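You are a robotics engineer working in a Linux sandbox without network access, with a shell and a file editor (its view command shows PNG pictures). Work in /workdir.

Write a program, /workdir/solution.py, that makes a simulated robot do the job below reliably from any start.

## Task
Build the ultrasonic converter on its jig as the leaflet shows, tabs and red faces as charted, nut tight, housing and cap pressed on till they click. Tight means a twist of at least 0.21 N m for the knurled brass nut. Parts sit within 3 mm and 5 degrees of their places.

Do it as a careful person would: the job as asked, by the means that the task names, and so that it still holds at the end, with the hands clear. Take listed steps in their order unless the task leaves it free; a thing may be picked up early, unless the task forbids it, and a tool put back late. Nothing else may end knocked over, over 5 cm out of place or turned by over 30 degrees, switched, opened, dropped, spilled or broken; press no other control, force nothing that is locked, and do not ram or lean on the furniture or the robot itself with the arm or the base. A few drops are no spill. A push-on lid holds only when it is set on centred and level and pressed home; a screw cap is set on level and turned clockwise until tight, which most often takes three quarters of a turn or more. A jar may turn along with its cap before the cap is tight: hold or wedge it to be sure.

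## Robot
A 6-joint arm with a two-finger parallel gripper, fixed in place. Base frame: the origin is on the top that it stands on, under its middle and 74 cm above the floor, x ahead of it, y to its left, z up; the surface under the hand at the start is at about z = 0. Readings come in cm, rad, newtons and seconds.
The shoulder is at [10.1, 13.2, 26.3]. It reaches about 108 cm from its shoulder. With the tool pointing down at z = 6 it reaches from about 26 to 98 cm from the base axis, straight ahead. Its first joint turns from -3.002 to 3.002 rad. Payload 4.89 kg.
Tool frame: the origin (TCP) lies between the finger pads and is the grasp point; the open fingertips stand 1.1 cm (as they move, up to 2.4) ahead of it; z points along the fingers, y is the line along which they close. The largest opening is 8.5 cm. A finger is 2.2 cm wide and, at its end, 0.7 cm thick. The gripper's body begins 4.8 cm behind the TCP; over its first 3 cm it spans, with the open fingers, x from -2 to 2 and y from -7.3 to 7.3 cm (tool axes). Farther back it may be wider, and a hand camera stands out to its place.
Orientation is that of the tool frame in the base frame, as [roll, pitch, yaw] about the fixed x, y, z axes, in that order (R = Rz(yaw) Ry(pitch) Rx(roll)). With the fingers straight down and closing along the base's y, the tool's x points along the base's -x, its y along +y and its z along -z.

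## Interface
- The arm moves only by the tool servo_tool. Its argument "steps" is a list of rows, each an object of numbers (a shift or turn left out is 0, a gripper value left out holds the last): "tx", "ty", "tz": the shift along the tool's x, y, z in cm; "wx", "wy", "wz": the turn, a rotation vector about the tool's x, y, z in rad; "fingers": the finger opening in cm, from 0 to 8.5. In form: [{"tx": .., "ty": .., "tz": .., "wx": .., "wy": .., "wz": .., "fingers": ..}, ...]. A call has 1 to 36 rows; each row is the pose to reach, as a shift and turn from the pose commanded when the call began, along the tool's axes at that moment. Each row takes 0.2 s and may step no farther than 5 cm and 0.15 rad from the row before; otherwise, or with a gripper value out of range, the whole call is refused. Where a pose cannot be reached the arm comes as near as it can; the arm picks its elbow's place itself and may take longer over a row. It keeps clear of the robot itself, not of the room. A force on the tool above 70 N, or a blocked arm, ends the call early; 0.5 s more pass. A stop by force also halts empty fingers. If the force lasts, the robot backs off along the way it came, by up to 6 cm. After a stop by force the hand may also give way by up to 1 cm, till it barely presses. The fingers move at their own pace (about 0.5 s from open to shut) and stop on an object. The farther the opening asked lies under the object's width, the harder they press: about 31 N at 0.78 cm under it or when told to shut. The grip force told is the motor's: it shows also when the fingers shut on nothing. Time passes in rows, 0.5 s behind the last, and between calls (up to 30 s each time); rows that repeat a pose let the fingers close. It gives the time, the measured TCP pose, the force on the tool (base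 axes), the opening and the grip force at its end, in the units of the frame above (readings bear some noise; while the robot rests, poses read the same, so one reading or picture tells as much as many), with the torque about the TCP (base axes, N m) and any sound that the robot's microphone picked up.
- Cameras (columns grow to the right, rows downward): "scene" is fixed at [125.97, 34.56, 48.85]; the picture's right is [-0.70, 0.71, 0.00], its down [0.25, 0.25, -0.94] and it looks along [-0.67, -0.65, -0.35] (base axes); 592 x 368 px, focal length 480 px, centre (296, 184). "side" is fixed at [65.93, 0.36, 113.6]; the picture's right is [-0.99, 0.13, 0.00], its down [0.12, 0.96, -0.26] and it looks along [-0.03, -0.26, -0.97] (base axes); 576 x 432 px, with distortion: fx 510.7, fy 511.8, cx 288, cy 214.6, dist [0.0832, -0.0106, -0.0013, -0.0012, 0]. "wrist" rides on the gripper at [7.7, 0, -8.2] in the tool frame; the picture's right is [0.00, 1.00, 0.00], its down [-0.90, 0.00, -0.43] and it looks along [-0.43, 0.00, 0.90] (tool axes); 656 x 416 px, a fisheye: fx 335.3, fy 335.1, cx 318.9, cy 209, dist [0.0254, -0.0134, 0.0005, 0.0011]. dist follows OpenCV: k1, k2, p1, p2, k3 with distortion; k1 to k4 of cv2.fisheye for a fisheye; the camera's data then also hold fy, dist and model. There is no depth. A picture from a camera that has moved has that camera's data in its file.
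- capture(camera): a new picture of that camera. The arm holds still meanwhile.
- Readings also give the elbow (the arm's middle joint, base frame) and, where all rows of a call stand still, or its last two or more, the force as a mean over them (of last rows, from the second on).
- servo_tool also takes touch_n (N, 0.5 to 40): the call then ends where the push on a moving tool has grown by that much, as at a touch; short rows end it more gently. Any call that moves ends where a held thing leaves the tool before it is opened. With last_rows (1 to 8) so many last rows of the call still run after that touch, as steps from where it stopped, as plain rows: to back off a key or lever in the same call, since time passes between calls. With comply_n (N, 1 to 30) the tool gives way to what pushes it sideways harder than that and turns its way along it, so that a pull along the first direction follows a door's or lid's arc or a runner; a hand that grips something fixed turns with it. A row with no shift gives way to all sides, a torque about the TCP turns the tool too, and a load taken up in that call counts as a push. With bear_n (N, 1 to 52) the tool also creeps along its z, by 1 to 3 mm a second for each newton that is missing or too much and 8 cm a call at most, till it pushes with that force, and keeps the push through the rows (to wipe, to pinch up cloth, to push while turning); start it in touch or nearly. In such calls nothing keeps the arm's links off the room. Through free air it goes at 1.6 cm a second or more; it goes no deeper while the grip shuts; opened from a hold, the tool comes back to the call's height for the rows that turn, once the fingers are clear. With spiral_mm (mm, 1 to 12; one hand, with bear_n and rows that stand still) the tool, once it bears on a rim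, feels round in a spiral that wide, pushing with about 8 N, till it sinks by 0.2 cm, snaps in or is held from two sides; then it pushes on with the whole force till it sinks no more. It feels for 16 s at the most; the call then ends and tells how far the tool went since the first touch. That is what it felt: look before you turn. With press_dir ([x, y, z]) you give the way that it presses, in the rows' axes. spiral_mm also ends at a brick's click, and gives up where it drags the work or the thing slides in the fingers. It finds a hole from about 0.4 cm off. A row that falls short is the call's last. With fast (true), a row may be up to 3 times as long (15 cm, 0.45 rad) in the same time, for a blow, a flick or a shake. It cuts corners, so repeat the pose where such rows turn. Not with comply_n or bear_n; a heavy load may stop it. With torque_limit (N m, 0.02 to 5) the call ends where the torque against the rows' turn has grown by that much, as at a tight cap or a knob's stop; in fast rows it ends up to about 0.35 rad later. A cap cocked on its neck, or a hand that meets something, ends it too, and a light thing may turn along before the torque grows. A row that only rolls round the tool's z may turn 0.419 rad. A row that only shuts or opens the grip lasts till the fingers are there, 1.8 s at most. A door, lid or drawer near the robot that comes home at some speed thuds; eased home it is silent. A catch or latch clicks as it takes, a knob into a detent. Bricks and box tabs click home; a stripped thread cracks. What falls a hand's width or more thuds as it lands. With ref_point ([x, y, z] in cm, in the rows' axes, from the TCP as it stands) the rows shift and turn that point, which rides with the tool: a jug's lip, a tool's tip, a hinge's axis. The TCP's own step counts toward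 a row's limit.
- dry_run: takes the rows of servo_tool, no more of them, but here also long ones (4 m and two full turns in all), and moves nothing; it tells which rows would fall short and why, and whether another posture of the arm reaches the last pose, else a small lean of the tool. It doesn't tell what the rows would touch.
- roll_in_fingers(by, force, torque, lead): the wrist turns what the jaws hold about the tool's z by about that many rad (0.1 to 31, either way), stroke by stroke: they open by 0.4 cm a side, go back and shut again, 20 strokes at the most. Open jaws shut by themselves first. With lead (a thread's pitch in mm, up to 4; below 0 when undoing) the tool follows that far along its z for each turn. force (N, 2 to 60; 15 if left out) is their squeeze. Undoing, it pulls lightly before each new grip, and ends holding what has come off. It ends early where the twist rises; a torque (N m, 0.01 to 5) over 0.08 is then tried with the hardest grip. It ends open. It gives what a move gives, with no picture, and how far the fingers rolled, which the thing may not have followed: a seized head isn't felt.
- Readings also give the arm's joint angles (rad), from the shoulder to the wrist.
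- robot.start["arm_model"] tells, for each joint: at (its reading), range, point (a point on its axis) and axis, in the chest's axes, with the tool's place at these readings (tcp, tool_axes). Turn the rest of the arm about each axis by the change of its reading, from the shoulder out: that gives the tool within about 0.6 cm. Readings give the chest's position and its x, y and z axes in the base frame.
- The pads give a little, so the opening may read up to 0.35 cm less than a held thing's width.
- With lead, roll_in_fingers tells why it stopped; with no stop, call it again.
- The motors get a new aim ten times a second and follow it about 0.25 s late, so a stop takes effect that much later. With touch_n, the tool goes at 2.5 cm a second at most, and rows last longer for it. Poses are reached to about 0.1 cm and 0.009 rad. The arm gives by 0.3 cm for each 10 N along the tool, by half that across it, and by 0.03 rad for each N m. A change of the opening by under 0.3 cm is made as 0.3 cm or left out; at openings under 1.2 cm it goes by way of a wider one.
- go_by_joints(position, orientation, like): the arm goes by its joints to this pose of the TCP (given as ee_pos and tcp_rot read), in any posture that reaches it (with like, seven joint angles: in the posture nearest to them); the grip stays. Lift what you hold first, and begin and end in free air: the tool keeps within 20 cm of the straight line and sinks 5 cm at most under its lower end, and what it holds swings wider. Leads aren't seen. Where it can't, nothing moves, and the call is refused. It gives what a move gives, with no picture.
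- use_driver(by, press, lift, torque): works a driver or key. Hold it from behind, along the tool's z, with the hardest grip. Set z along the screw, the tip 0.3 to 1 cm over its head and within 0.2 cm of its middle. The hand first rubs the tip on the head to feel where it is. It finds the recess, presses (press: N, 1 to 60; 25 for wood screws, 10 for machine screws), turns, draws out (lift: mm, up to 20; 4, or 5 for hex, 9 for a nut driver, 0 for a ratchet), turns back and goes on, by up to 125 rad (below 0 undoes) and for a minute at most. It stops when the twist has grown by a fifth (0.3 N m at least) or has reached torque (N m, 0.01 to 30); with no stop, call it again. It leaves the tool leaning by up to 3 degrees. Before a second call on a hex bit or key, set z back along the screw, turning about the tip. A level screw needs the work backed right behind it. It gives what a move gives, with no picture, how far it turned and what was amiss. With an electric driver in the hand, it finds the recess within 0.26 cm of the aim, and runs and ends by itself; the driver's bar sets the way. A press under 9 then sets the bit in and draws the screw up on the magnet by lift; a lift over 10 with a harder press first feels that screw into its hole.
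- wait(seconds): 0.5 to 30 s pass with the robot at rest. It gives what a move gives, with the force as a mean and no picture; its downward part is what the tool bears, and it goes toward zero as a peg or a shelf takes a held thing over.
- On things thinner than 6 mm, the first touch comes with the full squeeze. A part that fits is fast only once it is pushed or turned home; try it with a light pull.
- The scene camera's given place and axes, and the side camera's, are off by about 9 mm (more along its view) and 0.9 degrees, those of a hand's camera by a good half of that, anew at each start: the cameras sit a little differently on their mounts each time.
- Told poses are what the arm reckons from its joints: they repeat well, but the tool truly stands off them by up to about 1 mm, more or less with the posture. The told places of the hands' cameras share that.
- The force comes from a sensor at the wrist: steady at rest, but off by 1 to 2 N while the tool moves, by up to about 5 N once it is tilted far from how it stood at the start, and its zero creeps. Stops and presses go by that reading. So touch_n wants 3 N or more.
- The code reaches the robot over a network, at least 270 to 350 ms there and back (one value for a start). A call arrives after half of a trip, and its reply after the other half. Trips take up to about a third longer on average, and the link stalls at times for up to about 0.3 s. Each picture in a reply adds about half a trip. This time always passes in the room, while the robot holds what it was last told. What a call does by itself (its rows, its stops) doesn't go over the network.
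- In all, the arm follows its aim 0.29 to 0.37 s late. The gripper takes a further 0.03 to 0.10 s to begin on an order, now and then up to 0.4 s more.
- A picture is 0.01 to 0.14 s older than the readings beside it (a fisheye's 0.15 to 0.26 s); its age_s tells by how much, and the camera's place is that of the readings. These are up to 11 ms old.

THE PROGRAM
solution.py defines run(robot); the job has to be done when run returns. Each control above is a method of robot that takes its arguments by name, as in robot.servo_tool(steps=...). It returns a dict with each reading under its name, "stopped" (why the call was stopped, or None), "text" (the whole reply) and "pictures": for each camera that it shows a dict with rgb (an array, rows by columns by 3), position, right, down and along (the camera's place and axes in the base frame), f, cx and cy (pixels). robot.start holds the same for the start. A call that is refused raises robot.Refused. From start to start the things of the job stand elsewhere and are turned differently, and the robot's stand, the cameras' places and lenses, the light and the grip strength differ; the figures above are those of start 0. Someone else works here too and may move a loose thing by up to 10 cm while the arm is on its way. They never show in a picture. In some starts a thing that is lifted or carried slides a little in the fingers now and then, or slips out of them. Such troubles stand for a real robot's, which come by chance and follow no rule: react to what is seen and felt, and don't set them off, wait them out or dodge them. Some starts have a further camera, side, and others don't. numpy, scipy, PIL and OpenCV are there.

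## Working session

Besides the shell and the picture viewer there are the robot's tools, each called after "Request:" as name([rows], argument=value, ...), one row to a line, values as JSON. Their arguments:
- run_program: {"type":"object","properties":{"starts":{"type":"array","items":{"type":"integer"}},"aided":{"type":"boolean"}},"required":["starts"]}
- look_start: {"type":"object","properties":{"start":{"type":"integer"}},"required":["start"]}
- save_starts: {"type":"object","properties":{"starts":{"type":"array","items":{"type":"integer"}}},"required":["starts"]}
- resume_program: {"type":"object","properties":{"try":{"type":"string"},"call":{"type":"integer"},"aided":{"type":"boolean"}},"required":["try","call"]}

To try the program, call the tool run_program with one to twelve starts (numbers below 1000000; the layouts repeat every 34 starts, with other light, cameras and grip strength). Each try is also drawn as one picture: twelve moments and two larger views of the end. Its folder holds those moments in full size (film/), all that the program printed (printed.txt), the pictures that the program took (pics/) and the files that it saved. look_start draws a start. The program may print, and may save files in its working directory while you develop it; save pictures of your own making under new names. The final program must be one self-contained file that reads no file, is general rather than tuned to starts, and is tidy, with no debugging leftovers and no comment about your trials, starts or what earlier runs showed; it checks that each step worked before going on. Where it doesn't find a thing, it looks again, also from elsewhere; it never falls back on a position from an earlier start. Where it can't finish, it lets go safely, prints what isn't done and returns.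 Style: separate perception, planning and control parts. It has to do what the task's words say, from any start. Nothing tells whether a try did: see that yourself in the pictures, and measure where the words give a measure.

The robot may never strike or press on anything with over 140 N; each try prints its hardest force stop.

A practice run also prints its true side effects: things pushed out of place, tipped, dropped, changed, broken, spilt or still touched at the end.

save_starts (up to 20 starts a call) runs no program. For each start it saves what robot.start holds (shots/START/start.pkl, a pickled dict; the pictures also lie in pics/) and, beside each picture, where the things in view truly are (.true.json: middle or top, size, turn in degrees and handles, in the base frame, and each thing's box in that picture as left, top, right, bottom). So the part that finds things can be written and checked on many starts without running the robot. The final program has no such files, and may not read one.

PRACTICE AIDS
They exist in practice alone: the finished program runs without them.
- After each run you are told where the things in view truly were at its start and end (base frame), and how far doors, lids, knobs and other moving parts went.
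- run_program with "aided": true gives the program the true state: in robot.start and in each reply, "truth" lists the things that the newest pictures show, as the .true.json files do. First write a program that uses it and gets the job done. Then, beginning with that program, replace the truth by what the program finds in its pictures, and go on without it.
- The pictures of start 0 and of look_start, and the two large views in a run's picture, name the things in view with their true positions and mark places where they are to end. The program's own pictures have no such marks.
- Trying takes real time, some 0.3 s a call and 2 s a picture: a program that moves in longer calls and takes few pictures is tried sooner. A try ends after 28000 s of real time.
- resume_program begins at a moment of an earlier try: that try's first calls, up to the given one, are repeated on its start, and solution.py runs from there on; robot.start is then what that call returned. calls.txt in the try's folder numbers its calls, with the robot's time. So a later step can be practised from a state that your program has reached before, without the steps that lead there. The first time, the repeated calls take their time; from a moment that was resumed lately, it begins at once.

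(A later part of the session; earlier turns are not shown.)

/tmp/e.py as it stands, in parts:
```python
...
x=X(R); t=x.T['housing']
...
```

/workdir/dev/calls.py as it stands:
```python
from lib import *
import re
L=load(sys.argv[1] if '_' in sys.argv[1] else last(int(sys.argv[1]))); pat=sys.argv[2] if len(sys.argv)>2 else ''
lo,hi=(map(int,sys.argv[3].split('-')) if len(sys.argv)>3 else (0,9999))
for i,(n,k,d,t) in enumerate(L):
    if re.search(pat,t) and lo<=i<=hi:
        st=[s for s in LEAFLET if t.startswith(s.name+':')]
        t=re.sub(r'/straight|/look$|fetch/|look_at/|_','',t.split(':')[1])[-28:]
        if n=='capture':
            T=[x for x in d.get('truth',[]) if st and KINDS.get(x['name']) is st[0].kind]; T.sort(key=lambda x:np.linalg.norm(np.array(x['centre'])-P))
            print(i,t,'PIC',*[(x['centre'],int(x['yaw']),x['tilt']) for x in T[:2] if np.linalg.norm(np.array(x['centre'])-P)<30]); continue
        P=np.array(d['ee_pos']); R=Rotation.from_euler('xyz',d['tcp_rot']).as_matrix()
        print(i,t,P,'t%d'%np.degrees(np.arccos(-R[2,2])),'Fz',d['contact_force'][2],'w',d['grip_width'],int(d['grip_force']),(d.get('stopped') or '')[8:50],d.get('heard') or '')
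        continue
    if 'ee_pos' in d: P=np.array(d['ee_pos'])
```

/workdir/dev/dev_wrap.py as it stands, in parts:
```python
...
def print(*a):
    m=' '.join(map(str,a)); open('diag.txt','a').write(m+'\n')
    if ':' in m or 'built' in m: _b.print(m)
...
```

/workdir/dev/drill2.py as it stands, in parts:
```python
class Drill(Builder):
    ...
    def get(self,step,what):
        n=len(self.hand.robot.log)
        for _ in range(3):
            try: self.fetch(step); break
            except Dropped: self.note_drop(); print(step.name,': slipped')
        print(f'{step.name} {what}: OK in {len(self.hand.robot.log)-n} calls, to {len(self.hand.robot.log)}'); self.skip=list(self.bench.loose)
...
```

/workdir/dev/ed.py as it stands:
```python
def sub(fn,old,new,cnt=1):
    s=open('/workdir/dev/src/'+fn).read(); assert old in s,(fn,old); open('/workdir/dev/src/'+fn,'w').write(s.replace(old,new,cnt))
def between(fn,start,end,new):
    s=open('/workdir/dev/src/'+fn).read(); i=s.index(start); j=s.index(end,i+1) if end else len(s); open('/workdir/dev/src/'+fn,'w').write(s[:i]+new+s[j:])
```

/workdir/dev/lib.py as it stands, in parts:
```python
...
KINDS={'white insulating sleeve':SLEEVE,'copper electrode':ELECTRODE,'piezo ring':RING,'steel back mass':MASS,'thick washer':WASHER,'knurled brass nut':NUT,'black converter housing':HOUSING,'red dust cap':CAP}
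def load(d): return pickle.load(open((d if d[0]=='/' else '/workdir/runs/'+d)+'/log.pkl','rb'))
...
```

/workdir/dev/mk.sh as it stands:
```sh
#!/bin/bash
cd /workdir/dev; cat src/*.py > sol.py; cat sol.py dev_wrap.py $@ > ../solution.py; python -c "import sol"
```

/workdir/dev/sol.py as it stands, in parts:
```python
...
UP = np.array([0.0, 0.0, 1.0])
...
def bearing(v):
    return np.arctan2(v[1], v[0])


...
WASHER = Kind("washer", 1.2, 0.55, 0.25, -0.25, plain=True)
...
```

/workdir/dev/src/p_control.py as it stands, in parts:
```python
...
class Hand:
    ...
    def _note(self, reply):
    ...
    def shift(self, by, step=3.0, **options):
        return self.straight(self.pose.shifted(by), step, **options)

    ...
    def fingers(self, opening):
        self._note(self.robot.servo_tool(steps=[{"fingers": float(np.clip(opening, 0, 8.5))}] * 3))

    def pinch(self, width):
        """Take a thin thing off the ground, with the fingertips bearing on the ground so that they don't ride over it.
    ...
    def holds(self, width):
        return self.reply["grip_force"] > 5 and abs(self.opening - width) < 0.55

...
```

```bash
cd /workdir/dev; export OMP_NUM_THREADS=1; cat > h4.py <<'E'
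from lib import *
for run in sys.argv[1:]:
    L=load(run); s=''
    for i,(n,k,d,t) in enumerate(L):
        if n=='capture' and '_is_there' in t:
            T=[x for x in d.get('truth',[]) if KINDS.get(x['name']) is WASHER]; Y=T[0]['yaw'] if T else 0
            print(s); s='%d z%s t%s:'%(i,T and T[0]['centre'][2],T and T[0]['tilt'])
        if 'shut' in t and k['steps'][0]['fingers']<2.3:
            R=Rotation.from_euler('xyz',d['tcp_rot']).as_matrix()
            s+=' [p%02d w%.2f g%.0f z%.2f%s]'%((Y-np.degrees(bearing(R[:,0])))%45,d['grip_width'],d['grip_force'],d['ee_pos'][2],' 70N'*('70 N' in str(d['stopped']))+' left'*('left the' in str(d['stopped'])))
        elif n!='capture' and ('left the' in str(d.get('stopped')) or '70 N' in str(d.get('stopped'))): s+=' %s@%s'%(d['stopped'][17:32],t[-12:])
    print(s)
E
python3 h4.py 026_start29 026_start14
```

```text
36 z2.1 t0:
50 z0.1 t0: [p07 w2.37 g3 z2.39 left]
68 z0.1 t0: [p29 w2.27 g6 z2.38] [p29 w2.27 g18 z2.39]  the held thing@/park/travel
90 z0.1 t180: [p24 w2.20 g4 z2.39] [p24 w2.20 g19 z2.39]  the held thing@/fetch/_take
110 z0.1 t180: [p22 w2.20 g2 z2.39] [p22 w2.20 g19 z2.39]
128 z0.1 t180: [p06 w2.37 g2 z2.37 left]
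146 z[] t[]: [p30 w2.20 g3 z2.38] [p30 w2.20 g18 z2.38]
164 z0.1 t180: [p08 w2.37 g7 z2.41] [p23 w2.20 g7 z2.40] [p23 w2.20 g20 z2.40]
187 z[] t[]: [p10 w2.27 g2 z2.50 left]
205 z0.1 t180: [p28 w2.24 g6 z2.40] [p28 w2.24 g18 z2.40]
223 z0.1 t180: [p08 w2.37 g2 z2.40 left]
241 z0.1 t180: [p30 w2.27 g0 z2.42 left]
259 z0.1 t180: [p41 w2.41 g27 z2.39] [p43 w2.41 g28 z2.39] [p44 w2.20 g6 z2.38] [p44 w2.20 g17 z2.38]
287 z0.1 t180: [p05 w2.41 g8 z2.37] [p06 w2.37 g2 z2.37 70N] [p21 w2.24 g0 z2.38 left]
315 z0.1 t180: [p28 w2.20 g12 z2.39] [p28 w2.20 g16 z2.39]
333 z0.1 t180: [p06 w2.37 g8 z2.38] [p09 w2.37 g8 z2.38] [p24 w2.20 g3 z2.39] [p24 w2.20 g19 z2.39]

29 z2.1 t0:
43 z0.1 t0: [p44 w2.41 g10 z2.33] [p14 w2.28 g0 z2.34 left]
66 z0.1 t0: [p39 w2.35 g1 z2.39 left]
84 z0.1 t0: [p23 w2.21 g0 z2.34] [p23 w2.21 g18 z2.34]
102 z0.1 t0: [p23 w2.24 g9 z2.37] [p23 w2.24 g20 z2.37]
120 z0.1 t0: [p23 w2.21 g7 z2.37] [p23 w1.87 g9 z2.58]  the held thing@/fetch/_take
141 z0.1 t0: [p12 w2.21 g0 z2.35] [p12 w1.73 g1 z2.37]
160 z0.1 t0: [p22 w2.21 g8 z2.40] [p22 w1.60 g0 z2.62]
179 z0.1 t0: [p37 w2.35 g37 z2.37 70N] [p07 w2.35 g4 z2.35 left]
202 z0.1 t0: [p06 w2.35 g19 z2.37] [p21 w2.28 g0 z2.35] [p21 w1.90 g0 z2.37]
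226 z0.1 t0: [p23 w2.24 g0 z2.36 left]
244 z0.1 t0: [p07 w2.07 g8 z2.56] [p07 w1.77 g7 z2.62]
263 z0.1 t0: [p02 w2.41 g3 z2.34] [p16 w2.24 g8 z2.36] [p17 w1.84 g6 z2.60]
287 z0.1 t0: [p36 w2.35 g3 z2.35] [p37 w2.35 g14 z2.36] [p38 w3.33 g2 z2.28] [p08 w2.35 g5 z2.37 left]
320 z0.1 t0: [p05 w2.41 g4 z2.36 left]
338 z0.1 t0: [p22 w2.21 g1 z2.37] [p22 w2.21 g18 z2.37]
356 z0.1 t0: [p22 w2.21 g8 z2.36] [p22 w2.21 g19 z2.36]
374 z0.1 t0: [p22 w2.07 g4 z2.47] [p23 w1.60 g0 z2.61]
393 z0.1 t0: [p12 w2.31 g2 z2.36] [p13 w2.24 g7 z2.36] [p13 w2.24 g19 z2.36]
416 z0.1 t0: [p21 w2.31 g0 z2.34] [p24 w2.24 g8 z2.35] [p24 w2.24 g19 z2.35]
439 z0.1 t0: [p19 w2.28 g1 z2.37] [p19 w1.90 g0 z2.69 left]
458 z0.1 t0: [p43 w2.41 g18 z2.34] [p13 w2.28 g1 z2.36] [p13 w1.84 g8 z2.61]
482 z0.1 t0: [p06 w2.35 g11 z2.36] [p21 w2.28 g1 z2.37] [p21 w2.21 g19 z2.37]
505 z0.1 t0: [p22 w2.28 g1 z2.35] [p22 w2.21 g19 z2.35]
```

```bash
cd /workdir/dev; python3 - <<'E'
from ed import *
between('p_control.py','    def pinch(','    def holds(','''    def pinch(self, width):
        """Shut the fingers by steps on a thin thing, their tips bearing on the ground so that they don't ride over it.

        Tells whether it has bedded in the pads; else it would spring out when lifted."""
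        self.fingers(width + 0.35)
        self.shift(-0.5 * UP, 0.08, touch_n=3)
        for opening in (width + 0.35, width - 0.03, width - 0.36):
            self._note(self.robot.servo_tool(steps=[{"fingers": opening}] * 3, bear_n=9))
        return width - 0.3 < self.opening < width - 0.11

''')
E
./mk.sh; rm -f ../runs/02[2-6]*/log.pkl
```

```text
(no output)
```

Request:
run_program(starts=[102,103,104,105,106,107,108,109,110,111,112,113], aided=true)

```text
start 102: the program ran to its end; ended at 1216 s after 459 calls; force stops 0; side effects: none; picture: runs/027_start102/film.png
truly, at the start (base frame, cm): white insulating sleeve middle [64.3, -34.5, 3.5], turned 151.0 degrees; copper electrode middle [33.6, -18.4, 2.6], turned -5.0 degrees; piezo ring middle [77.7, -35.1, 2.3], turned 151.0 degrees; copper electrode middle [33.8, -24.5, 2.6], turned -161.0 degrees; piezo ring middle [74.8, -40.3, 2.3], turned 151.0 degrees; copper electrode middle [24.0, -19.5, 2.6], turned 22.0 degrees; piezo ring middle [69.5, -37.4, 2.3], turned 151.0 degrees; copper electrode middle [24.3, -25.6, 2.6], turned 179.0 degrees; piezo ring middle [72.4, -32.2, 2.3], turned 151.0 degrees; steel back mass middle [95.1, -24.7, 1.1], turned 48.0 degrees; thick washer middle [67.2, -29.3, 2.1], turned 151.0 degrees; knurled brass nut middle [96.0, -36.0, 0.6], turned -17.0 degrees; black converter housing middle [35.6, -37.4, 2.9], turned -55.0 degrees; red dust cap middle [50.0, -8.4, 0.8], turned 18.0 degrees; electrode board middle [28.9, -22.0, 1.2], turned -173.0 degrees; stack chart middle [29.5, -60.0, 13.3], turned -178.0 degrees
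truly, at the end (base frame, cm): white insulating sleeve middle [51.0, -27.5, 7.5], turned -165.0 degrees; copper electrode middle [50.7, -27.5, 8.8], turned 178.0 degrees; piezo ring middle [50.9, -27.4, 6.4], turned -133.0 degrees; copper electrode middle [51.2, -27.5, 8.1], turned 1.0 degrees; piezo ring middle [50.9, -27.5, 7.2], turned -163.0 degrees; copper electrode middle [50.7, -27.5, 7.3], turned -180.0 degrees; piezo ring middle [51.0, -27.5, 7.9], turned -134.0 degrees; copper electrode middle [51.2, -27.5, 6.6], turned 1.0 degrees; piezo ring middle [50.9, -27.5, 8.7], turned -180.0 degrees; steel back mass middle [51.0, -27.5, 10.1], turned 73.0 degrees; thick washer middle [51.0, -27.6, 11.3], turned 178.0 degrees; knurled brass nut middle [51.0, -27.5, 12.0], turned 156.0 degrees; black converter housing middle [51.0, -27.5, 10.0], turned 167.0 degrees; red dust cap middle [51.0, -27.5, 14.8], turned 67.0 degrees; electrode board middle [28.9, -22.0, 1.2], turned -173.0 degrees; ring board middle [71.0, -34.8, 1.2], turned 151.0 degrees
ring 1: it slipped out of the fingers
nut: it slipped out of the fingers
nut: it slides over the thread
nut: it slipped out of the fingers
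The converter is built.

start 103: the program ran to its end; ended at 1087 s after 401 calls; force stops 0; side effects: none; picture: runs/027_start103/film.png
truly, at the start (base frame, cm): white insulating sleeve middle [36.8, -20.4, 3.5], turned -91.0 degrees; copper electrode middle [19.7, -53.2, 2.6], turned 56.0 degrees; piezo ring middle [31.0, -8.3, 2.3], turned -91.0 degrees; copper electrode middle [25.1, -55.9, 2.6], turned -100.0 degrees; piezo ring middle [37.0, -8.4, 2.3], turned -91.0 degrees; copper electrode middle [16.0, -62.1, 2.6], turned 83.0 degrees; piezo ring middle [36.9, -14.4, 2.3], turned -91.0 degrees; copper electrode middle [21.5, -64.8, 2.6], turned -120.0 degrees; piezo ring middle [30.9, -14.3, 2.3], turned -91.0 degrees; steel back mass middle [35.5, 3.1, 1.1], turned -129.0 degrees; thick washer middle [30.8, -20.3, 2.1], turned -91.0 degrees; knurled brass nut middle [20.9, -22.9, 0.6], turned -114.0 degrees; black converter housing middle [30.8, -80.3, 2.9], turned 6.0 degrees; red dust cap middle [35.5, -60.9, 0.8], turned 133.0 degrees; leaflet middle [55.9, -11.4, 13.3], turned -103.0 degrees; ring board middle [33.9, -14.3, 1.2], turned -91.0 degrees
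truly, at the end (base frame, cm): white insulating sleeve middle [27.5, -39.0, 7.5], turned -120.0 degrees; copper electrode middle [27.5, -39.2, 7.3], turned -91.0 degrees; piezo ring middle [27.4, -38.9, 6.4], turned -157.0 degrees; copper electrode middle [27.4, -39.2, 8.8], turned -89.0 degrees; piezo ring middle [27.5, -38.9, 8.7], turned -138.0 degrees; copper electrode middle [27.5, -38.7, 8.1], turned 88.0 degrees; piezo ring middle [27.5, -38.9, 7.9], turned -144.0 degrees; copper electrode middle [27.4, -38.7, 6.6], turned 91.0 degrees; piezo ring middle [27.4, -39.0, 7.2], turned -141.0 degrees; steel back mass middle [27.5, -39.0, 10.1], turned 165.0 degrees; thick washer middle [27.5, -39.0, 11.3], turned -113.0 degrees; knurled brass nut middle [27.5, -39.0, 12.0], turned -37.0 degrees; black converter housing middle [27.5, -39.0, 10.0], turned -165.0 degrees; red dust cap middle [27.5, -39.0, 14.8], turned 113.0 degrees; ring board middle [33.9, -14.3, 1.2], turned -91.0 degrees; electrode board middle [20.6, -59.0, 1.2], turned -112.0 degrees
electrode 3: it has turned in the fingers
back mass: it slipped out of the fingers
The converter is built.

start 104: the program ran to its end; ended at 1138 s after 437 calls; force stops 0; side effects: none; picture: runs/027_start104/film.png
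truly, at the start (base frame, cm): white insulating sleeve middle [32.2, -34.4, 3.5], turned -96.0 degrees; copper electrode middle [36.5, -67.3, 2.6], turned 68.0 degrees; piezo ring middle [27.6, -21.8, 2.3], turned -96.0 degrees; copper electrode middle [42.3, -68.9, 2.6], turned -88.0 degrees; piezo ring middle [33.5, -22.5, 2.3], turned -96.0 degrees; copper electrode middle [34.7, -76.8, 2.6], turned 95.0 degrees; piezo ring middle [32.9, -28.4, 2.3], turned -96.0 degrees; copper electrode middle [40.5, -78.3, 2.6], turned -108.0 degrees; piezo ring middle [26.9, -27.8, 2.3], turned -96.0 degrees; steel back mass middle [32.5, -10.7, 1.1], turned -51.0 degrees; thick washer middle [26.2, -33.7, 2.1], turned -96.0 degrees; knurled brass nut middle [11.5, -40.0, 0.6], turned -88.0 degrees; black converter housing middle [30.4, -89.0, 2.9], turned -21.0 degrees; red dust cap middle [40.9, -86.0, 0.8], turned -23.0 degrees
truly, at the end (base frame, cm): white insulating sleeve middle [27.5, -49.0, 7.5], turned -104.0 degrees; copper electrode middle [27.5, -48.7, 8.1], turned 91.0 degrees; piezo ring middle [27.5, -49.0, 6.4], turned -142.0 degrees; copper electrode middle [27.5, -48.8, 6.6], turned 91.0 degrees; piezo ring middle [27.5, -48.9, 7.2], turned -125.0 degrees; copper electrode middle [27.5, -49.2, 8.8], turned -90.0 degrees; piezo ring middle [27.5, -48.9, 7.9], turned -142.0 degrees; copper electrode middle [27.5, -49.2, 7.3], turned -90.0 degrees; piezo ring middle [27.5, -48.9, 8.7], turned -113.0 degrees; steel back mass middle [27.5, -49.0, 10.1], turned -100.0 degrees; thick washer middle [27.4, -48.9, 11.3], turned -111.0 degrees; knurled brass nut middle [27.5, -49.0, 12.0], turned -93.0 degrees; black converter housing middle [27.5, -49.0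, 10.0], turned 52.0 degrees; red dust cap middle [27.5, -49.0, 14.8], turned -157.0 degrees; ring board middle [29.9, -28.1, 1.2], turned -96.0 degrees; electrode board middle [38.5, -72.8, 1.2], turned -100.0 degrees
The converter is built.

start 105: the program ran to its end; ended at 960 s after 369 calls; force stops 0; side effects: none; picture: runs/027_start105/film.png
truly, at the start (base frame, cm): white insulating sleeve middle [66.2, -28.3, 3.5], turned 169.0 degrees; copper electrode middle [32.9, -23.2, 2.6], turned -21.0 degrees; piezo ring middle [79.1, -24.7, 2.3], turned 169.0 degrees; copper electrode middle [31.5, -29.1, 2.6], turned -177.0 degrees; piezo ring middle [78.0, -30.6, 2.3], turned 169.0 degrees; copper electrode middle [23.5, -21.6, 2.6], turned 6.0 degrees; piezo ring middle [72.1, -29.4, 2.3], turned 169.0 degrees; copper electrode middle [22.1, -27.5, 2.6], turned 163.0 degrees; piezo ring middle [73.2, -23.6, 2.3], turned 169.0 degrees; steel back mass middle [90.2, -36.4, 1.1], turned -24.0 degrees; thick washer middle [67.3, -22.4, 2.1], turned 169.0 degrees; knurled brass nut middle [72.2, -41.6, 0.6], turned -67.0 degrees; black converter housing middle [10.7, -34.5, 2.9], turned 99.0 degrees; red dust cap middle [2.5, -26.3, 0.8], turned 11.0 degrees
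truly, at the end (base frame, cm): white insulating sleeve middle [51.0, -27.5, 7.5], turned -160.0 degrees; copper electrode middle [50.7, -27.5, 8.8], turned -178.0 degrees; piezo ring middle [51.0, -27.4, 6.4], turned -127.0 degrees; copper electrode middle [51.2, -27.4, 6.6], turned 0.0 degrees; piezo ring middle [50.9, -27.5, 7.2], turned -157.0 degrees; copper electrode middle [51.2, -27.5, 8.1], turned 0.0 degrees; piezo ring middle [51.0, -27.4, 7.9], turned -131.0 degrees; copper electrode middle [50.8, -27.5, 7.3], turned -178.0 degrees; piezo ring middle [51.0, -27.4, 8.7], turned -158.0 degrees; steel back mass middle [51.0, -27.6, 10.1], turned 95.0 degrees; thick washer middle [51.0, -27.6, 11.3], turned -156.0 degrees; knurled brass nut middle [51.0, -27.5, 12.0], turned -41.0 degrees; black converter housing middle [51.0, -27.5, 10.0], turned -15.0 degrees; red dust cap middle [51.0, -27.5, 14.8], turned 69.0 degrees; electrode board middle [27.5, -25.4, 1.2], turned 171.0 degrees; ring board middle [72.6, -26.5, 1.2], turned 169.0 degrees
The converter is built.

start 106: the program ran to its end; ended at 965 s after 355 calls; force stops 0; side effects: none; picture: runs/027_start106/film.png
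truly, at the start (base frame, cm): white insulating sleeve middle [30.8, -35.5, 3.5], turned -86.0 degrees; copper electrode middle [30.9, -69.4, 2.6], turned 56.0 degrees; piezo ring middle [24.1, -23.9, 2.3], turned -86.0 degrees; copper electrode middle [36.3, -72.1, 2.6], turned -100.0 degrees; piezo ring middle [30.1, -23.5, 2.3], turned -86.0 degrees; copper electrode middle [27.2, -78.2, 2.6], turned 83.0 degrees; piezo ring middle [30.5, -29.5, 2.3], turned -86.0 degrees; copper electrode middle [32.6, -81.0, 2.6], turned -120.0 degrees; piezo ring middle [24.5, -29.9, 2.3], turned -86.0 degrees; steel back mass middle [39.3, -34.9, 1.1], turned 21.0 degrees; thick washer middle [24.9, -35.8, 2.1], turned -86.0 degrees; knurled brass nut middle [28.4, -10.8, 0.6], turned -134.0 degrees; black converter housing middle [13.9, -79.1, 2.9], turned -120.0 degrees; red dust cap middle [17.5, -64.5, 0.8], turned 149.0 degrees; leaflet middle [56.6, -34.9, 13.3], turned -95.0 degrees; ring board middle [27.5, -29.7, 1.2], turned -86.0 degrees
truly, at the end (base frame, cm): white insulating sleeve middle [27.5, -54.0, 7.5], turned -103.0 degrees; copper electrode middle [27.5, -53.8, 8.1], turned 89.0 degrees; piezo ring middle [27.5, -54.0, 6.4], turned -131.0 degrees; copper electrode middle [27.6, -54.3, 7.3], turned -89.0 degrees; piezo ring middle [27.5, -53.9, 8.7], turned -113.0 degrees; copper electrode middle [27.5, -53.8, 6.6], turned 88.0 degrees; piezo ring middle [27.5, -54.0, 7.9], turned -104.0 degrees; copper electrode middle [27.5, -54.3, 8.8], turned -89.0 degrees; piezo ring middle [27.6, -54.0, 7.2], turned -41.0 degrees; steel back mass middle [27.6, -54.0, 10.1], turned -10.0 degrees; thick washer middle [27.5, -54.0, 11.3], turned -104.0 degrees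; knurled brass nut middle [27.5, -54.0, 12.0], turned 180.0 degrees; black converter housing middle [27.5, -54.0, 10.0], turned -96.0 degrees; red dust cap middle [27.5, -54.0, 14.8], turned 158.0 degrees; ring board middle [27.5, -29.7, 1.2], turned -86.0 degrees; electrode board middle [31.7, -75.2, 1.2], turned -112.0 degrees
The converter is built.

start 107: the program ran to its end; ended at 1075 s after 425 calls; force stops 0; side effects: none; picture: runs/027_start107/film.png
truly, at the start (base frame, cm): white insulating sleeve middle [64.8, -32.2, 3.5], turned 150.0 degrees; copper electrode middle [30.0, -26.0, 2.6], turned -23.0 degrees; piezo ring middle [78.2, -33.0, 2.3], turned 150.0 degrees; copper electrode middle [28.4, -31.8, 2.6], turned -179.0 degrees; piezo ring middle [75.2, -38.2, 2.3], turned 150.0 degrees; copper electrode middle [20.6, -24.1, 2.6], turned 4.0 degrees; piezo ring middle [70.0, -35.2, 2.3], turned 150.0 degrees; copper electrode middle [18.9, -29.9, 2.6], turned 161.0 degrees; piezo ring middle [73.0, -30.0, 2.3], turned 150.0 degrees; steel back mass middle [92.7, -20.9, 1.1], turned 3.0 degrees; thick washer middle [67.9, -27.0, 2.1], turned 150.0 degrees; knurled brass nut middle [92.9, -30.5, 0.6], turned 34.0 degrees; black converter housing middle [30.4, -43.8, 2.9], turned 163.0 degrees; red dust cap middle [39.7, -32.6, 0.8], turned -26.0 degrees
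truly, at the end (base frame, cm): white insulating sleeve middle [51.0, -27.5, 7.5], turned -166.0 degrees; copper electrode middle [51.3, -27.4, 6.6], turned 1.0 degrees; piezo ring middle [51.0, -27.5, 6.4], turned -139.0 degrees; copper electrode middle [51.3, -27.5, 8.1], turned 0.0 degrees; piezo ring middle [51.0, -27.5, 7.2], turned -164.0 degrees; copper electrode middle [50.8, -27.5, 7.3], turned -179.0 degrees; piezo ring middle [51.0, -27.5, 7.9], turned -135.0 degrees; copper electrode middle [50.8, -27.4, 8.8], turned -179.0 degrees; piezo ring middle [51.0, -27.5, 8.7], turned 180.0 degrees; steel back mass middle [51.1, -27.5, 10.1], turned 16.0 degrees; thick washer middle [51.0, -27.5, 11.3], turned 178.0 degrees; knurled brass nut middle [51.0, -27.5, 12.0], turned 141.0 degrees; black converter housing middle [51.0, -27.5, 10.0], turned 19.0 degrees; red dust cap middle [51.0, -27.5, 14.8], turned 5.0 degrees; electrode board middle [24.5, -28.0, 1.2], turned 169.0 degrees; ring board middle [71.5, -32.6, 1.2], turned 150.0 degrees
electrode 1: it slipped out of the fingers
electrode 4: it does not go on the bolt
electrode 4: it does not go on the bolt
housing: it slipped out of the fingers
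The converter is built.

start 108: the program ran to its end; ended at 1032 s after 391 calls; force stops 0; side effects: none; picture: runs/027_start108/film.png
truly, at the start (base frame, cm): white insulating sleeve middle [27.7, -30.2, 3.5], turned -101.0 degrees; copper electrode middle [25.8, -69.7, 2.6], turned 81.0 degrees; piezo ring middle [24.1, -17.3, 2.3], turned -101.0 degrees; copper electrode middle [31.9, -69.9, 2.6], turned -75.0 degrees; piezo ring middle [29.9, -18.4, 2.3], turned -101.0 degrees; copper electrode middle [26.2, -79.3, 2.6], turned 108.0 degrees; piezo ring middle [28.8, -24.3, 2.3], turned -101.0 degrees; copper electrode middle [32.2, -79.5, 2.6], turned -95.0 degrees; piezo ring middle [22.9, -23.2, 2.3], turned -101.0 degrees; steel back mass middle [16.8, -49.9, 1.1], turned -141.0 degrees; thick washer middle [21.8, -29.1, 2.1], turned -101.0 degrees; knurled brass nut middle [36.5, -7.0, 0.6], turned 109.0 degrees; black converter housing middle [42.4, -81.9, 2.9], turned -121.0 degrees; red dust cap middle [9.0, -67.2, 0.8], turned 32.0 degrees; stack chart middle [60.2, -71.0, 13.3], turned -90.0 degrees; electrode board middle [29.0, -74.6, 1.2], turned -87.0 degrees
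truly, at the end (base frame, cm): copper electrode middle [27.5, -48.7, 8.1], turned 91.0 degrees; piezo ring middle [27.5, -49.0, 6.4], turned -130.0 degrees; copper electrode middle [27.5, -49.2, 8.8], turned -90.0 degrees; piezo ring middle [27.5, -48.9, 7.2], turned -130.0 degrees; copper electrode middle [27.5, -48.7, 6.6], turned 91.0 degrees; piezo ring middle [27.5, -48.9, 7.9], turned -130.0 degrees; copper electrode middle [27.5, -49.2, 7.3], turned -90.0 degrees; piezo ring middle [27.6, -49.0, 8.7], turned -113.0 degrees; steel back mass middle [27.5, -49.0, 10.1], turned -140.0 degrees; thick washer middle [27.5, -49.0, 11.3], turned -101.0 degrees; knurled brass nut middle [27.5, -49.0, 12.0], turned 51.0 degrees; black converter housing middle [27.5, -49.0, 10.0], turned -105.0 degrees; red dust cap middle [27.5, -49.0, 14.8], turned 68.0 degrees; ring board middle [25.9, -23.8, 1.2], turned -101.0 degrees; electrode board middle [29.0, -74.6, 1.2], turned -87.0 degrees; leaflet middle [55.0, -20.8, 13.3], turned -90.0 degrees
housing: it slipped out of the fingers
housing: it slipped out of the fingers
housing: it slipped out of the fingers
The converter is built.

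start 109: the program ran to its end; ended at 1027 s after 387 calls; force stops 0; side effects: none; picture: runs/027_start109/film.png
truly, at the start (base frame, cm): white insulating sleeve middle [4.8, 38.3, 3.5], turned 33.0 degrees; copper electrode middle [33.8, 61.7, 2.6], turned -162.0 degrees; piezo ring middle [-2.0, 26.8, 2.3], turned 33.0 degrees; copper electrode middle [31.2, 67.1, 2.6], turned 42.0 degrees; piezo ring middle [-5.3, 31.8, 2.3], turned 33.0 degrees; copper electrode middle [42.2, 66.3, 2.6], turned -135.0 degrees; piezo ring middle [-0.2, 35.1, 2.3], turned 33.0 degrees; copper electrode middle [39.6, 71.8, 2.6], turned 22.0 degrees; piezo ring middle [3.0, 30.1, 2.3], turned 33.0 degrees; steel back mass middle [-0.3, 59.5, 1.1], turned -39.0 degrees; thick washer middle [8.0, 33.3, 2.1], turned 33.0 degrees; knurled brass nut middle [25.0, 49.9, 0.6], turned -70.0 degrees; black converter housing middle [52.2, 59.8, 2.9], turned -155.0 degrees; red dust cap middle [41.5, 85.3, 0.8], turned -88.0 degrees; electrode board middle [36.7, 66.7, 1.2], turned 30.0 degrees
truly, at the end (base frame, cm): white insulating sleeve middle [15.2, 54.1, 7.5], turned 8.0 degrees; copper electrode middle [15.3, 54.2, 7.3], turned 46.0 degrees; piezo ring middle [15.2, 54.1, 6.4], turned 9.0 degrees; copper electrode middle [15.3, 54.2, 8.8], turned 44.0 degrees; piezo ring middle [15.1, 54.0, 8.7], turned -19.0 degrees; copper electrode middle [15.0, 53.8, 8.1], turned -134.0 degrees; piezo ring middle [15.1, 54.0, 7.9], turned 2.0 degrees; copper electrode middle [15.0, 53.9, 6.6], turned -133.0 degrees; piezo ring middle [15.2, 54.1, 7.2], turned 3.0 degrees; steel back mass middle [15.2, 54.1, 10.1], turned -59.0 degrees; thick washer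 middle [15.2, 54.1, 11.3], turned 23.0 degrees; knurled brass nut middle [15.2, 54.1, 12.0], turned -148.0 degrees; black converter housing middle [15.2, 54.1, 10.0], turned 50.0 degrees; red dust cap middle [15.2, 54.1, 14.8], turned 23.0 degrees; ring board middle [1.4, 32.6, 1.2], turned 33.0 degrees; electrode board middle [36.7, 66.7, 1.2], turned 30.0 degrees
back mass: it slipped out of the fingers
The converter is built.

start 110: the program ran to its end; ended at 996 s after 363 calls; force stops 0; side effects: none; picture: runs/027_start110/film.png
truly, at the start (base frame, cm): white insulating sleeve middle [27.9, -37.5, 3.5], turned -71.0 degrees; copper electrode middle [12.0, -72.7, 2.6], turned 110.0 degrees; piezo ring middle [18.4, -28.1, 2.3], turned -71.0 degrees; copper electrode middle [17.3, -69.9, 2.6], turned -46.0 degrees; piezo ring middle [24.1, -26.2, 2.3], turned -71.0 degrees; copper electrode middle [16.9, -80.9, 2.6], turned 137.0 degrees; piezo ring middle [26.0, -31.9, 2.3], turned -71.0 degrees; copper electrode middle [22.3, -78.1, 2.6], turned -66.0 degrees; piezo ring middle [20.3, -33.8, 2.3], turned -71.0 degrees; steel back mass middle [35.4, -14.6, 1.1], turned 39.0 degrees; thick washer middle [22.3, -39.5, 2.1], turned -71.0 degrees; knurled brass nut middle [-1.1, -24.6, 0.6], turned 25.0 degrees; black converter housing middle [16.5, -93.1, 2.9], turned 22.0 degrees; red dust cap middle [-1.9, -84.5, 0.8], turned -136.0 degrees; leaflet middle [50.8, -28.6, 13.3], turned -90.0 degrees; ring board middle [23.2, -32.8, 1.2], turned -71.0 degrees
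truly, at the end (base frame, cm): white insulating sleeve middle [17.5, -53.9, 7.5], turned -89.0 degrees; copper electrode middle [17.5, -53.7, 6.6], turned 91.0 degrees; piezo ring middle [17.5, -53.9, 7.9], turned -59.0 degrees; copper electrode middle [17.5, -54.2, 8.8], turned -90.0 degrees; piezo ring middle [17.5, -53.9, 7.2], turned -42.0 degrees; copper electrode middle [17.5, -53.7, 8.1], turned 88.0 degrees; piezo ring middle [17.6, -54.0, 6.4], turned -41.0 degrees; copper electrode middle [17.5, -54.3, 7.3], turned -88.0 degrees; piezo ring middle [17.5, -53.9, 8.7], turned -68.0 degrees; steel back mass middle [17.6, -54.0, 10.1], turned -8.0 degrees; thick washer middle [17.5, -54.0, 11.3], turned -70.0 degrees; knurled brass nut middle [17.5, -54.0, 12.0], turned -97.0 degrees; black converter housing middle [17.5, -54.0, 10.0], turned 105.0 degrees; red dust cap middle [17.5, -54.0, 14.8], turned -112.0 degrees; ring board middle [23.2, -32.8, 1.2], turned -71.0 degrees; electrode board middle [17.1, -75.4, 1.2], turned -58.0 degrees
The converter is built.

start 111: the program ran to its end; ended at 1058 s after 389 calls; force stops 0; side effects: none; picture: runs/027_start111/film.png
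truly, at the start (base frame, cm): white insulating sleeve middle [27.2, -35.1, 3.5], turned -74.0 degrees; copper electrode middle [29.3, -75.8, 2.6], turned 118.0 degrees; piezo ring middle [18.0, -25.3, 2.3], turned -74.0 degrees; copper electrode middle [34.3, -72.4, 2.6], turned -38.0 degrees; piezo ring middle [23.8, -23.6, 2.3], turned -74.0 degrees; copper electrode middle [35.4, -83.3, 2.6], turned 145.0 degrees; piezo ring middle [25.5, -29.4, 2.3], turned -74.0 degrees; copper electrode middle [40.3, -79.8, 2.6], turned -58.0 degrees; piezo ring middle [19.7, -31.1, 2.3], turned -74.0 degrees; steel back mass middle [35.5, -8.1, 1.1], turned -79.0 degrees; thick washer middle [21.4, -36.8, 2.1], turned -74.0 degrees; knurled brass nut middle [36.8, -21.3, 0.6], turned 57.0 degrees; black converter housing middle [28.2, -98.9, 2.9], turned 99.0 degrees; red dust cap middle [7.9, -84.6, 0.8], turned -124.0 degrees; ring board middle [22.6, -30.2, 1.2], turned -74.0 degrees
truly, at the end (base frame, cm): white insulating sleeve middle [27.6, -53.9, 7.5], turned -89.0 degrees; copper electrode middle [27.5, -54.1, 8.8], turned -91.0 degrees; piezo ring middle [27.6, -53.9, 6.4], turned 46.0 degrees; copper electrode middle [27.6, -53.7, 8.1], turned 92.0 degrees; piezo ring middle [27.6, -53.9, 7.2], turned -88.0 degrees; copper electrode middle [27.6, -53.7, 6.6], turned 92.0 degrees; piezo ring middle [27.5, -53.9, 7.9], turned -44.0 degrees; copper electrode middle [27.6, -54.2, 7.3], turned -90.0 degrees; piezo ring middle [27.5, -54.0, 8.7], turned -60.0 degrees; steel back mass middle [27.5, -53.9, 10.1], turned -106.0 degrees; thick washer middle [27.5, -53.9, 11.3], turned -66.0 degrees; knurled brass nut middle [27.5, -54.0, 12.0], turned 8.0 degrees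; black converter housing middle [-9.0, -13.3, 2.8], turned 113.0 degrees; red dust cap middle [7.9, -84.6, 0.8], turned -124.0 degrees; electrode board middle [34.8, -77.8, 1.2], turned -50.0 degrees; stack chart middle [57.7, -77.6, 13.3], turned -89.0 degrees
housing: it slipped out of the fingers
Stopped at the housing: it was not found. Not done: housing, cap.

start 112: the program ran to its end; ended at 1033 s after 390 calls; force stops 0; side effects: none; picture: runs/027_start112/film.png
truly, at the start (base frame, cm): white insulating sleeve middle [30.3, -33.5, 3.5], turned -99.0 degrees; copper electrode middle [26.6, -68.0, 2.6], turned 93.0 degrees; piezo ring middle [26.3, -20.7, 2.3], turned -99.0 degrees; copper electrode middle [32.5, -66.9, 2.6], turned -63.0 degrees; piezo ring middle [32.2, -21.7, 2.3], turned -99.0 degrees; copper electrode middle [28.9, -77.3, 2.6], turned 120.0 degrees; piezo ring middle [31.2, -27.6, 2.3], turned -99.0 degrees; copper electrode middle [34.9, -76.2, 2.6], turned -83.0 degrees; piezo ring middle [25.3, -26.6, 2.3], turned -99.0 degrees; steel back mass middle [46.0, -22.5, 1.1], turned -174.0 degrees; thick washer middle [24.4, -32.5, 2.1], turned -99.0 degrees; knurled brass nut middle [37.9, -13.0, 0.6], turned 42.0 degrees; black converter housing middle [5.0, -74.2, 2.9], turned 131.0 degrees; red dust cap middle [43.5, -64.5, 0.8], turned -9.0 degrees
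truly, at the end (base frame, cm): white insulating sleeve middle [27.5, -48.9, 7.5], turned -120.0 degrees; copper electrode middle [27.5, -49.1, 8.8], turned -91.0 degrees; piezo ring middle [27.5, -48.9, 6.4], turned -128.0 degrees; copper electrode middle [27.5, -48.7, 8.1], turned 92.0 degrees; piezo ring middle [27.5, -48.9, 7.2], turned -126.0 degrees; copper electrode middle [27.5, -48.6, 6.6], turned 91.0 degrees; piezo ring middle [27.5, -48.9, 7.9], turned -128.0 degrees; copper electrode middle [27.5, -49.2, 7.3], turned -90.0 degrees; piezo ring middle [27.6, -48.9, 8.7], turned -113.0 degrees; steel back mass middle [27.5, -49.0, 10.1], turned 139.0 degrees; thick washer middle [27.6, -49.0, 11.3], turned -115.0 degrees; knurled brass nut middle [27.5, -49.0, 12.0], turned -23.0 degrees; black converter housing middle [27.5, -49.0, 10.0], turned -87.0 degrees; red dust cap middle [27.5, -49.0, 14.8], turned -62.0 degrees; ring board middle [28.3, -27.1, 1.2], turned -99.0 degrees; electrode board middle [30.7, -72.1, 1.2], turned -75.0 degrees
ring 2: it does not go on the bolt
The converter is built.

start 113: the program ran to its end; ended at 985 s after 370 calls; force stops 0; side effects: none; picture: runs/027_start113/film.png
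truly, at the start (base frame, cm): white insulating sleeve middle [76.4, 25.5, 3.5], turned -112.0 degrees; copper electrode middle [45.7, 0.9, 2.6], turned 39.0 degrees; piezo ring middle [75.3, 38.8, 2.3], turned -112.0 degrees; copper electrode middle [50.1, -3.2, 2.6], turned -117.0 degrees; piezo ring middle [80.9, 36.6, 2.3], turned -112.0 degrees; copper electrode middle [39.6, -6.5, 2.6], turned 66.0 degrees; piezo ring middle [78.7, 31.0, 2.3], turned -112.0 degrees; copper electrode middle [44.0, -10.7, 2.6], turned -137.0 degrees; piezo ring middle [73.1, 33.3, 2.3], turned -112.0 degrees; steel back mass middle [72.8, 14.0, 1.1], turned -48.0 degrees; thick washer middle [70.9, 27.7, 2.1], turned -112.0 degrees; knurled brass nut middle [52.5, 34.6, 0.6], turned -100.0 degrees; black converter housing middle [34.4, -20.1, 2.9], turned -162.0 degrees; red dust cap middle [29.1, 9.3, 0.8], turned 117.0 degrees; electrode board middle [44.9, -4.9, 1.2], turned -129.0 degrees; stack chart middle [57.6, -24.9, 13.3], turned -134.0 degrees
truly, at the end (base frame, cm): white insulating sleeve middle [55.5, 16.6, 7.5], turned -78.0 degrees; copper electrode middle [55.3, 16.5, 8.8], turned -136.0 degrees; piezo ring middle [55.4, 16.6, 6.4], turned -82.0 degrees; copper electrode middle [55.7, 16.8, 6.6], turned 45.0 degrees; piezo ring middle [55.4, 16.6, 7.2], turned -98.0 degrees; copper electrode middle [55.6, 16.8, 8.1], turned 44.0 degrees; piezo ring middle [55.5, 16.6, 7.9], turned -81.0 degrees; copper electrode middle [55.3, 16.5, 7.3], turned -132.0 degrees; piezo ring middle [55.4, 16.6, 8.7], turned -82.0 degrees; steel back mass middle [55.5, 16.6, 10.1], turned -3.0 degrees; thick washer middle [55.5, 16.6, 11.3], turned -81.0 degrees; knurled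 brass nut middle [55.5, 16.6, 12.0], turned -106.0 degrees; black converter housing middle [55.5, 16.6, 10.0], turned 30.0 degrees; red dust cap middle [55.5, 16.6, 14.8], turned 173.0 degrees; electrode board middle [44.9, -4.9, 1.2], turned -129.0 degrees; ring board middle [75.9, 32.2, 1.2], turned -112.0 degrees
The converter is built.
```

```bash
cd /workdir/dev; export OMP_NUM_THREADS=1; python3 calls.py 111 'housing' 0-9999 | cut -c1-150 | head -32; echo; python3 calls.py 108 'housing.*(take|park|aim|note)' | grep -v PIC | cut -c1-150 | head -50
```

```text
322 bring/travel [ 27.51 -94.37   9.29] t30 Fz 0.4 w 7.25 0  
323 bring/isthere PIC ([28.2, -98.9, 2.9], 99, 90)
324 bring/take/reachin [ 27.98 -96.64   5.37] t30 Fz 0.7 w 7.25 0  
325 bring/take/reachin [ 28.1  -97.88   3.21] t29 Fz 0.7 w 7.25 0  
326 bring/take/grip/fingers [ 28.1  -97.89   3.24] t29 Fz 0.9 w 5.68 26  
327 bring/take PIC ([28.3, -98.9, 2.9], -171, 90)
328 bring/take [ 27.69 -95.17   9.42] t30 Fz -0.9 w 5.68 27  
329 bring/park/travel [ 12.46 -57.48   9.25] t60 Fz -0.8 w 5.68 26  
330 bring/park/checkload PIC ([12.5, -57.1, 8.2], -101, 0)
331 bring/park [ 12.47 -57.46   7.07] t60 Fz -1.1 w 5.68 26  
332 bring/park/lower/shift [ 12.52 -57.44   6.21] t60 Fz 1.2 w 5.68 26 in row 14: the force on the tool changed b 
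333 bring/park/lower/shift [ 12.52 -57.45   6.31] t60 Fz -0.7 w 5.68 26  
334 ing/park/lower/letgo/fingers [ 12.52 -57.45   6.31] t60 Fz 0.5 w 7.19 0  
335 bring/park/lower [ 11.48 -63.48   9.75] t60 Fz 0.0 w 7.19 0  
336 bring/travel [ 12.68 -57.05  14.36] t0 Fz -0.2 w 7.19 0  
337 bring/isthere PIC ([12.6, -57.0, 5.2], -101, 0)
338 bring/take/reachin [ 12.65 -57.02   9.87] t0 Fz 0.3 w 7.19 0  
339 bring/take/reachin [ 12.66 -57.05   7.35] t0 Fz 0.1 w 7.19 0  
340 bring/take/grip/fingers [ 12.66 -57.03   7.37] t0 Fz 1.2 w 5.68 22  
341 bring/take PIC ([12.7, -57.0, 5.2], -101, 0)
342 bring/take [ 12.65 -57.05  14.37] t0 Fz -1.5 w 5.68 22  
343 bring/aim/travel [ 18.01 -56.43  26.43] t0 Fz 0.0 w 4.81 0 in row 6: the held thing left the tool; th thud
344 notedrop/letgo/fingers [ 18.03 -56.43  26.42] t0 Fz 0.1 w 7.19 0  
345 bring/stock/search/travel [ 17.71 -55.48  24.19] t0 Fz 0.2 w 8.47 0  
346 bring/stock/search/look PIC
347 bring/stock/search/travel [ 21.75 -61.44  24.19] t0 Fz -0.3 w 8.47 0  
348 bring/stock/search/look PIC
349 bring/stock/search/travel [ 21.66 -47.5   24.2 ] t0 Fz -0.2 w 8.47 0  
350 bring/stock/search/look PIC
351 bring/stock/search/travel [ 33.58 -55.47  24.17] t0 Fz 0.3 w 8.47 0  
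352 bring/stock/search/look PIC
353 bring/stock/search/travel [ 21.67 -53.44  24.22] t0 Fz -0.2 w 8.47 0  

284 bring/take/reachin [ 42.34 -81.98   5.44] t0 Fz 0.7 w 7.2 0  
285 bring/take/reachin [ 42.38 -82.05   2.96] t0 Fz 0.4 w 7.2 0  
286 bring/take/grip/fingers [ 42.39 -82.05   2.97] t0 Fz 0.7 w 5.68 24  
288 bring/take [ 42.41 -82.04   9.83] t0 Fz 0.1 w 4.8 0 in row 7: the held thing left the tool; th 
289 notedrop/letgo/fingers [ 42.41 -82.05   9.82] t0 Fz -0.1 w 7.2 0  
292 rch/takestock/examine/travel [ 46.13 -80.53  19.23] t0 Fz 0.4 w 8.48 0  
294 rch/takestock/examine/travel [ 47.79 -77.98  19.11] t14 Fz -0.2 w 8.52 0  
296 rch/takestock/examine/travel [ 46.05 -80.5   19.23] t0 Fz 0.3 w 8.48 0  
301 bring/take/reachin [ 47.04 -81.08   5.59] t9 Fz 0.0 w 6.4 0  
302 bring/take/reachin [ 46.95 -81.53   3.07] t10 Fz 0.0 w 6.4 0  
303 bring/take/grip/fingers [ 46.94 -81.53   3.07] t10 Fz 0.1 w 5.53 19  
305 bring/take [ 47.3  -80.6    9.97] t10 Fz -0.3 w 4.8 0 in row 7: the held thing left the tool; th 
306 notedrop/letgo/fingers [ 47.31 -80.61   9.97] t10 Fz -0.1 w 6.4 0  
309 rch/takestock/examine/travel [ 46.97 -74.39  19.37] t0 Fz 0.2 w 8.48 0  
311 rch/takestock/examine/travel [ 48.38 -73.77  18.91] t11 Fz -0.2 w 8.48 0  
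312 rch/takestock/examine/travel [ 48.9  -73.62  19.05] t14 Fz -0.2 w 8.48 0  
314 rch/takestock/examine/travel [ 47.42 -74.17  19.09] t3 Fz 0.1 w 8.48 0  
315 rch/takestock/examine/travel [ 47.03 -74.36  19.33] t0 Fz 0.2 w 8.48 0  
319 bring/take/reachin [ 46.26 -76.21   5.4 ] t0 Fz 0.4 w 7.2 0  
320 bring/take/reachin [ 46.29 -76.2    2.87] t0 Fz 0.5 w 7.2 0  
321 bring/take/grip/fingers [ 46.31 -76.2    2.88] t0 Fz 0.9 w 5.6 23  
323 bring/take [ 46.28 -76.17   9.91] t0 Fz -1.5 w 5.6 23  
324 bring/park/travel [ 13.12 -55.8    5.88] t0 Fz 0.4 w 4.72 0 in row 13: the held thing left the tool; t 
325 notedrop/letgo/fingers [ 13.11 -55.79   5.86] t0 Fz 0.4 w 7.24 0  
326 notedrop [ 13.12 -55.75  10.9 ] t0 Fz -0.5 w 7.24 0  
329 rch/takestock/examine/travel [ 17.88 -63.    19.24] t0 Fz 0.4 w 8.52 0  
331 rch/takestock/examine/travel [ 14.87 -63.82  19.08] t14 Fz 0.5 w 8.52 0  
333 rch/takestock/examine/travel [ 15.8  -59.47  19.1 ] t14 Fz -0.3 w 8.52 0  
338 bring/take/reachin [ 19.   -64.62   5.37] t30 Fz 0.7 w 7.24 0  
339 bring/take/reachin [ 18.3  -63.54   3.17] t29 Fz 0.6 w 7.24 0  
340 bring/take/grip/fingers [ 18.29 -63.58   3.19] t29 Fz 1.1 w 5.53 18  
342 bring/take [ 19.83 -65.8    9.52] t30 Fz -1.1 w 5.53 17  
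343 bring/park/travel [ 12.96 -55.92   9.32] t58 Fz -0.7 w 5.53 18  
344 bring/park/travel [ 12.69 -55.32   9.25] t60 Fz -0.3 w 5.53 17  
346 bring/park [ 12.62 -55.59   7.12] t60 Fz -0.1 w 5.53 17  
347 bring/park/lower/shift [ 12.59 -55.55   6.38] t60 Fz 1.6 w 5.53 17 in row 13: the force on the tool changed b 
348 bring/park/lower/shift [ 12.6  -55.55   6.46] t60 Fz -0.2 w 5.53 18  
349 ing/park/lower/letgo/fingers [ 12.6  -55.55   6.45] t60 Fz 1.1 w 7.28 0  
350 bring/park/lower [ 13.78 -61.59   9.94] t60 Fz 0.3 w 7.28 0  
353 bring/take/reachin [ 12.61 -55.04   9.87] t0 Fz 0.6 w 7.28 0  
354 bring/take/reachin [ 12.62 -55.07   7.41] t0 Fz 0.6 w 7.28 0  
355 bring/take/grip/fingers [ 12.61 -55.06   7.42] t0 Fz 2.7 w 5.6 23  
357 bring/take [ 12.53 -55.09  14.33] t0 Fz -1.6 w 5.6 23  
358 bring/aim/travel [ 27.7  -48.94  22.82] t0 Fz -0.8 w 5.6 24  
359 bring/aim [ 27.53 -48.96  21.42] t0 Fz -0.4 w 5.6 23  
```

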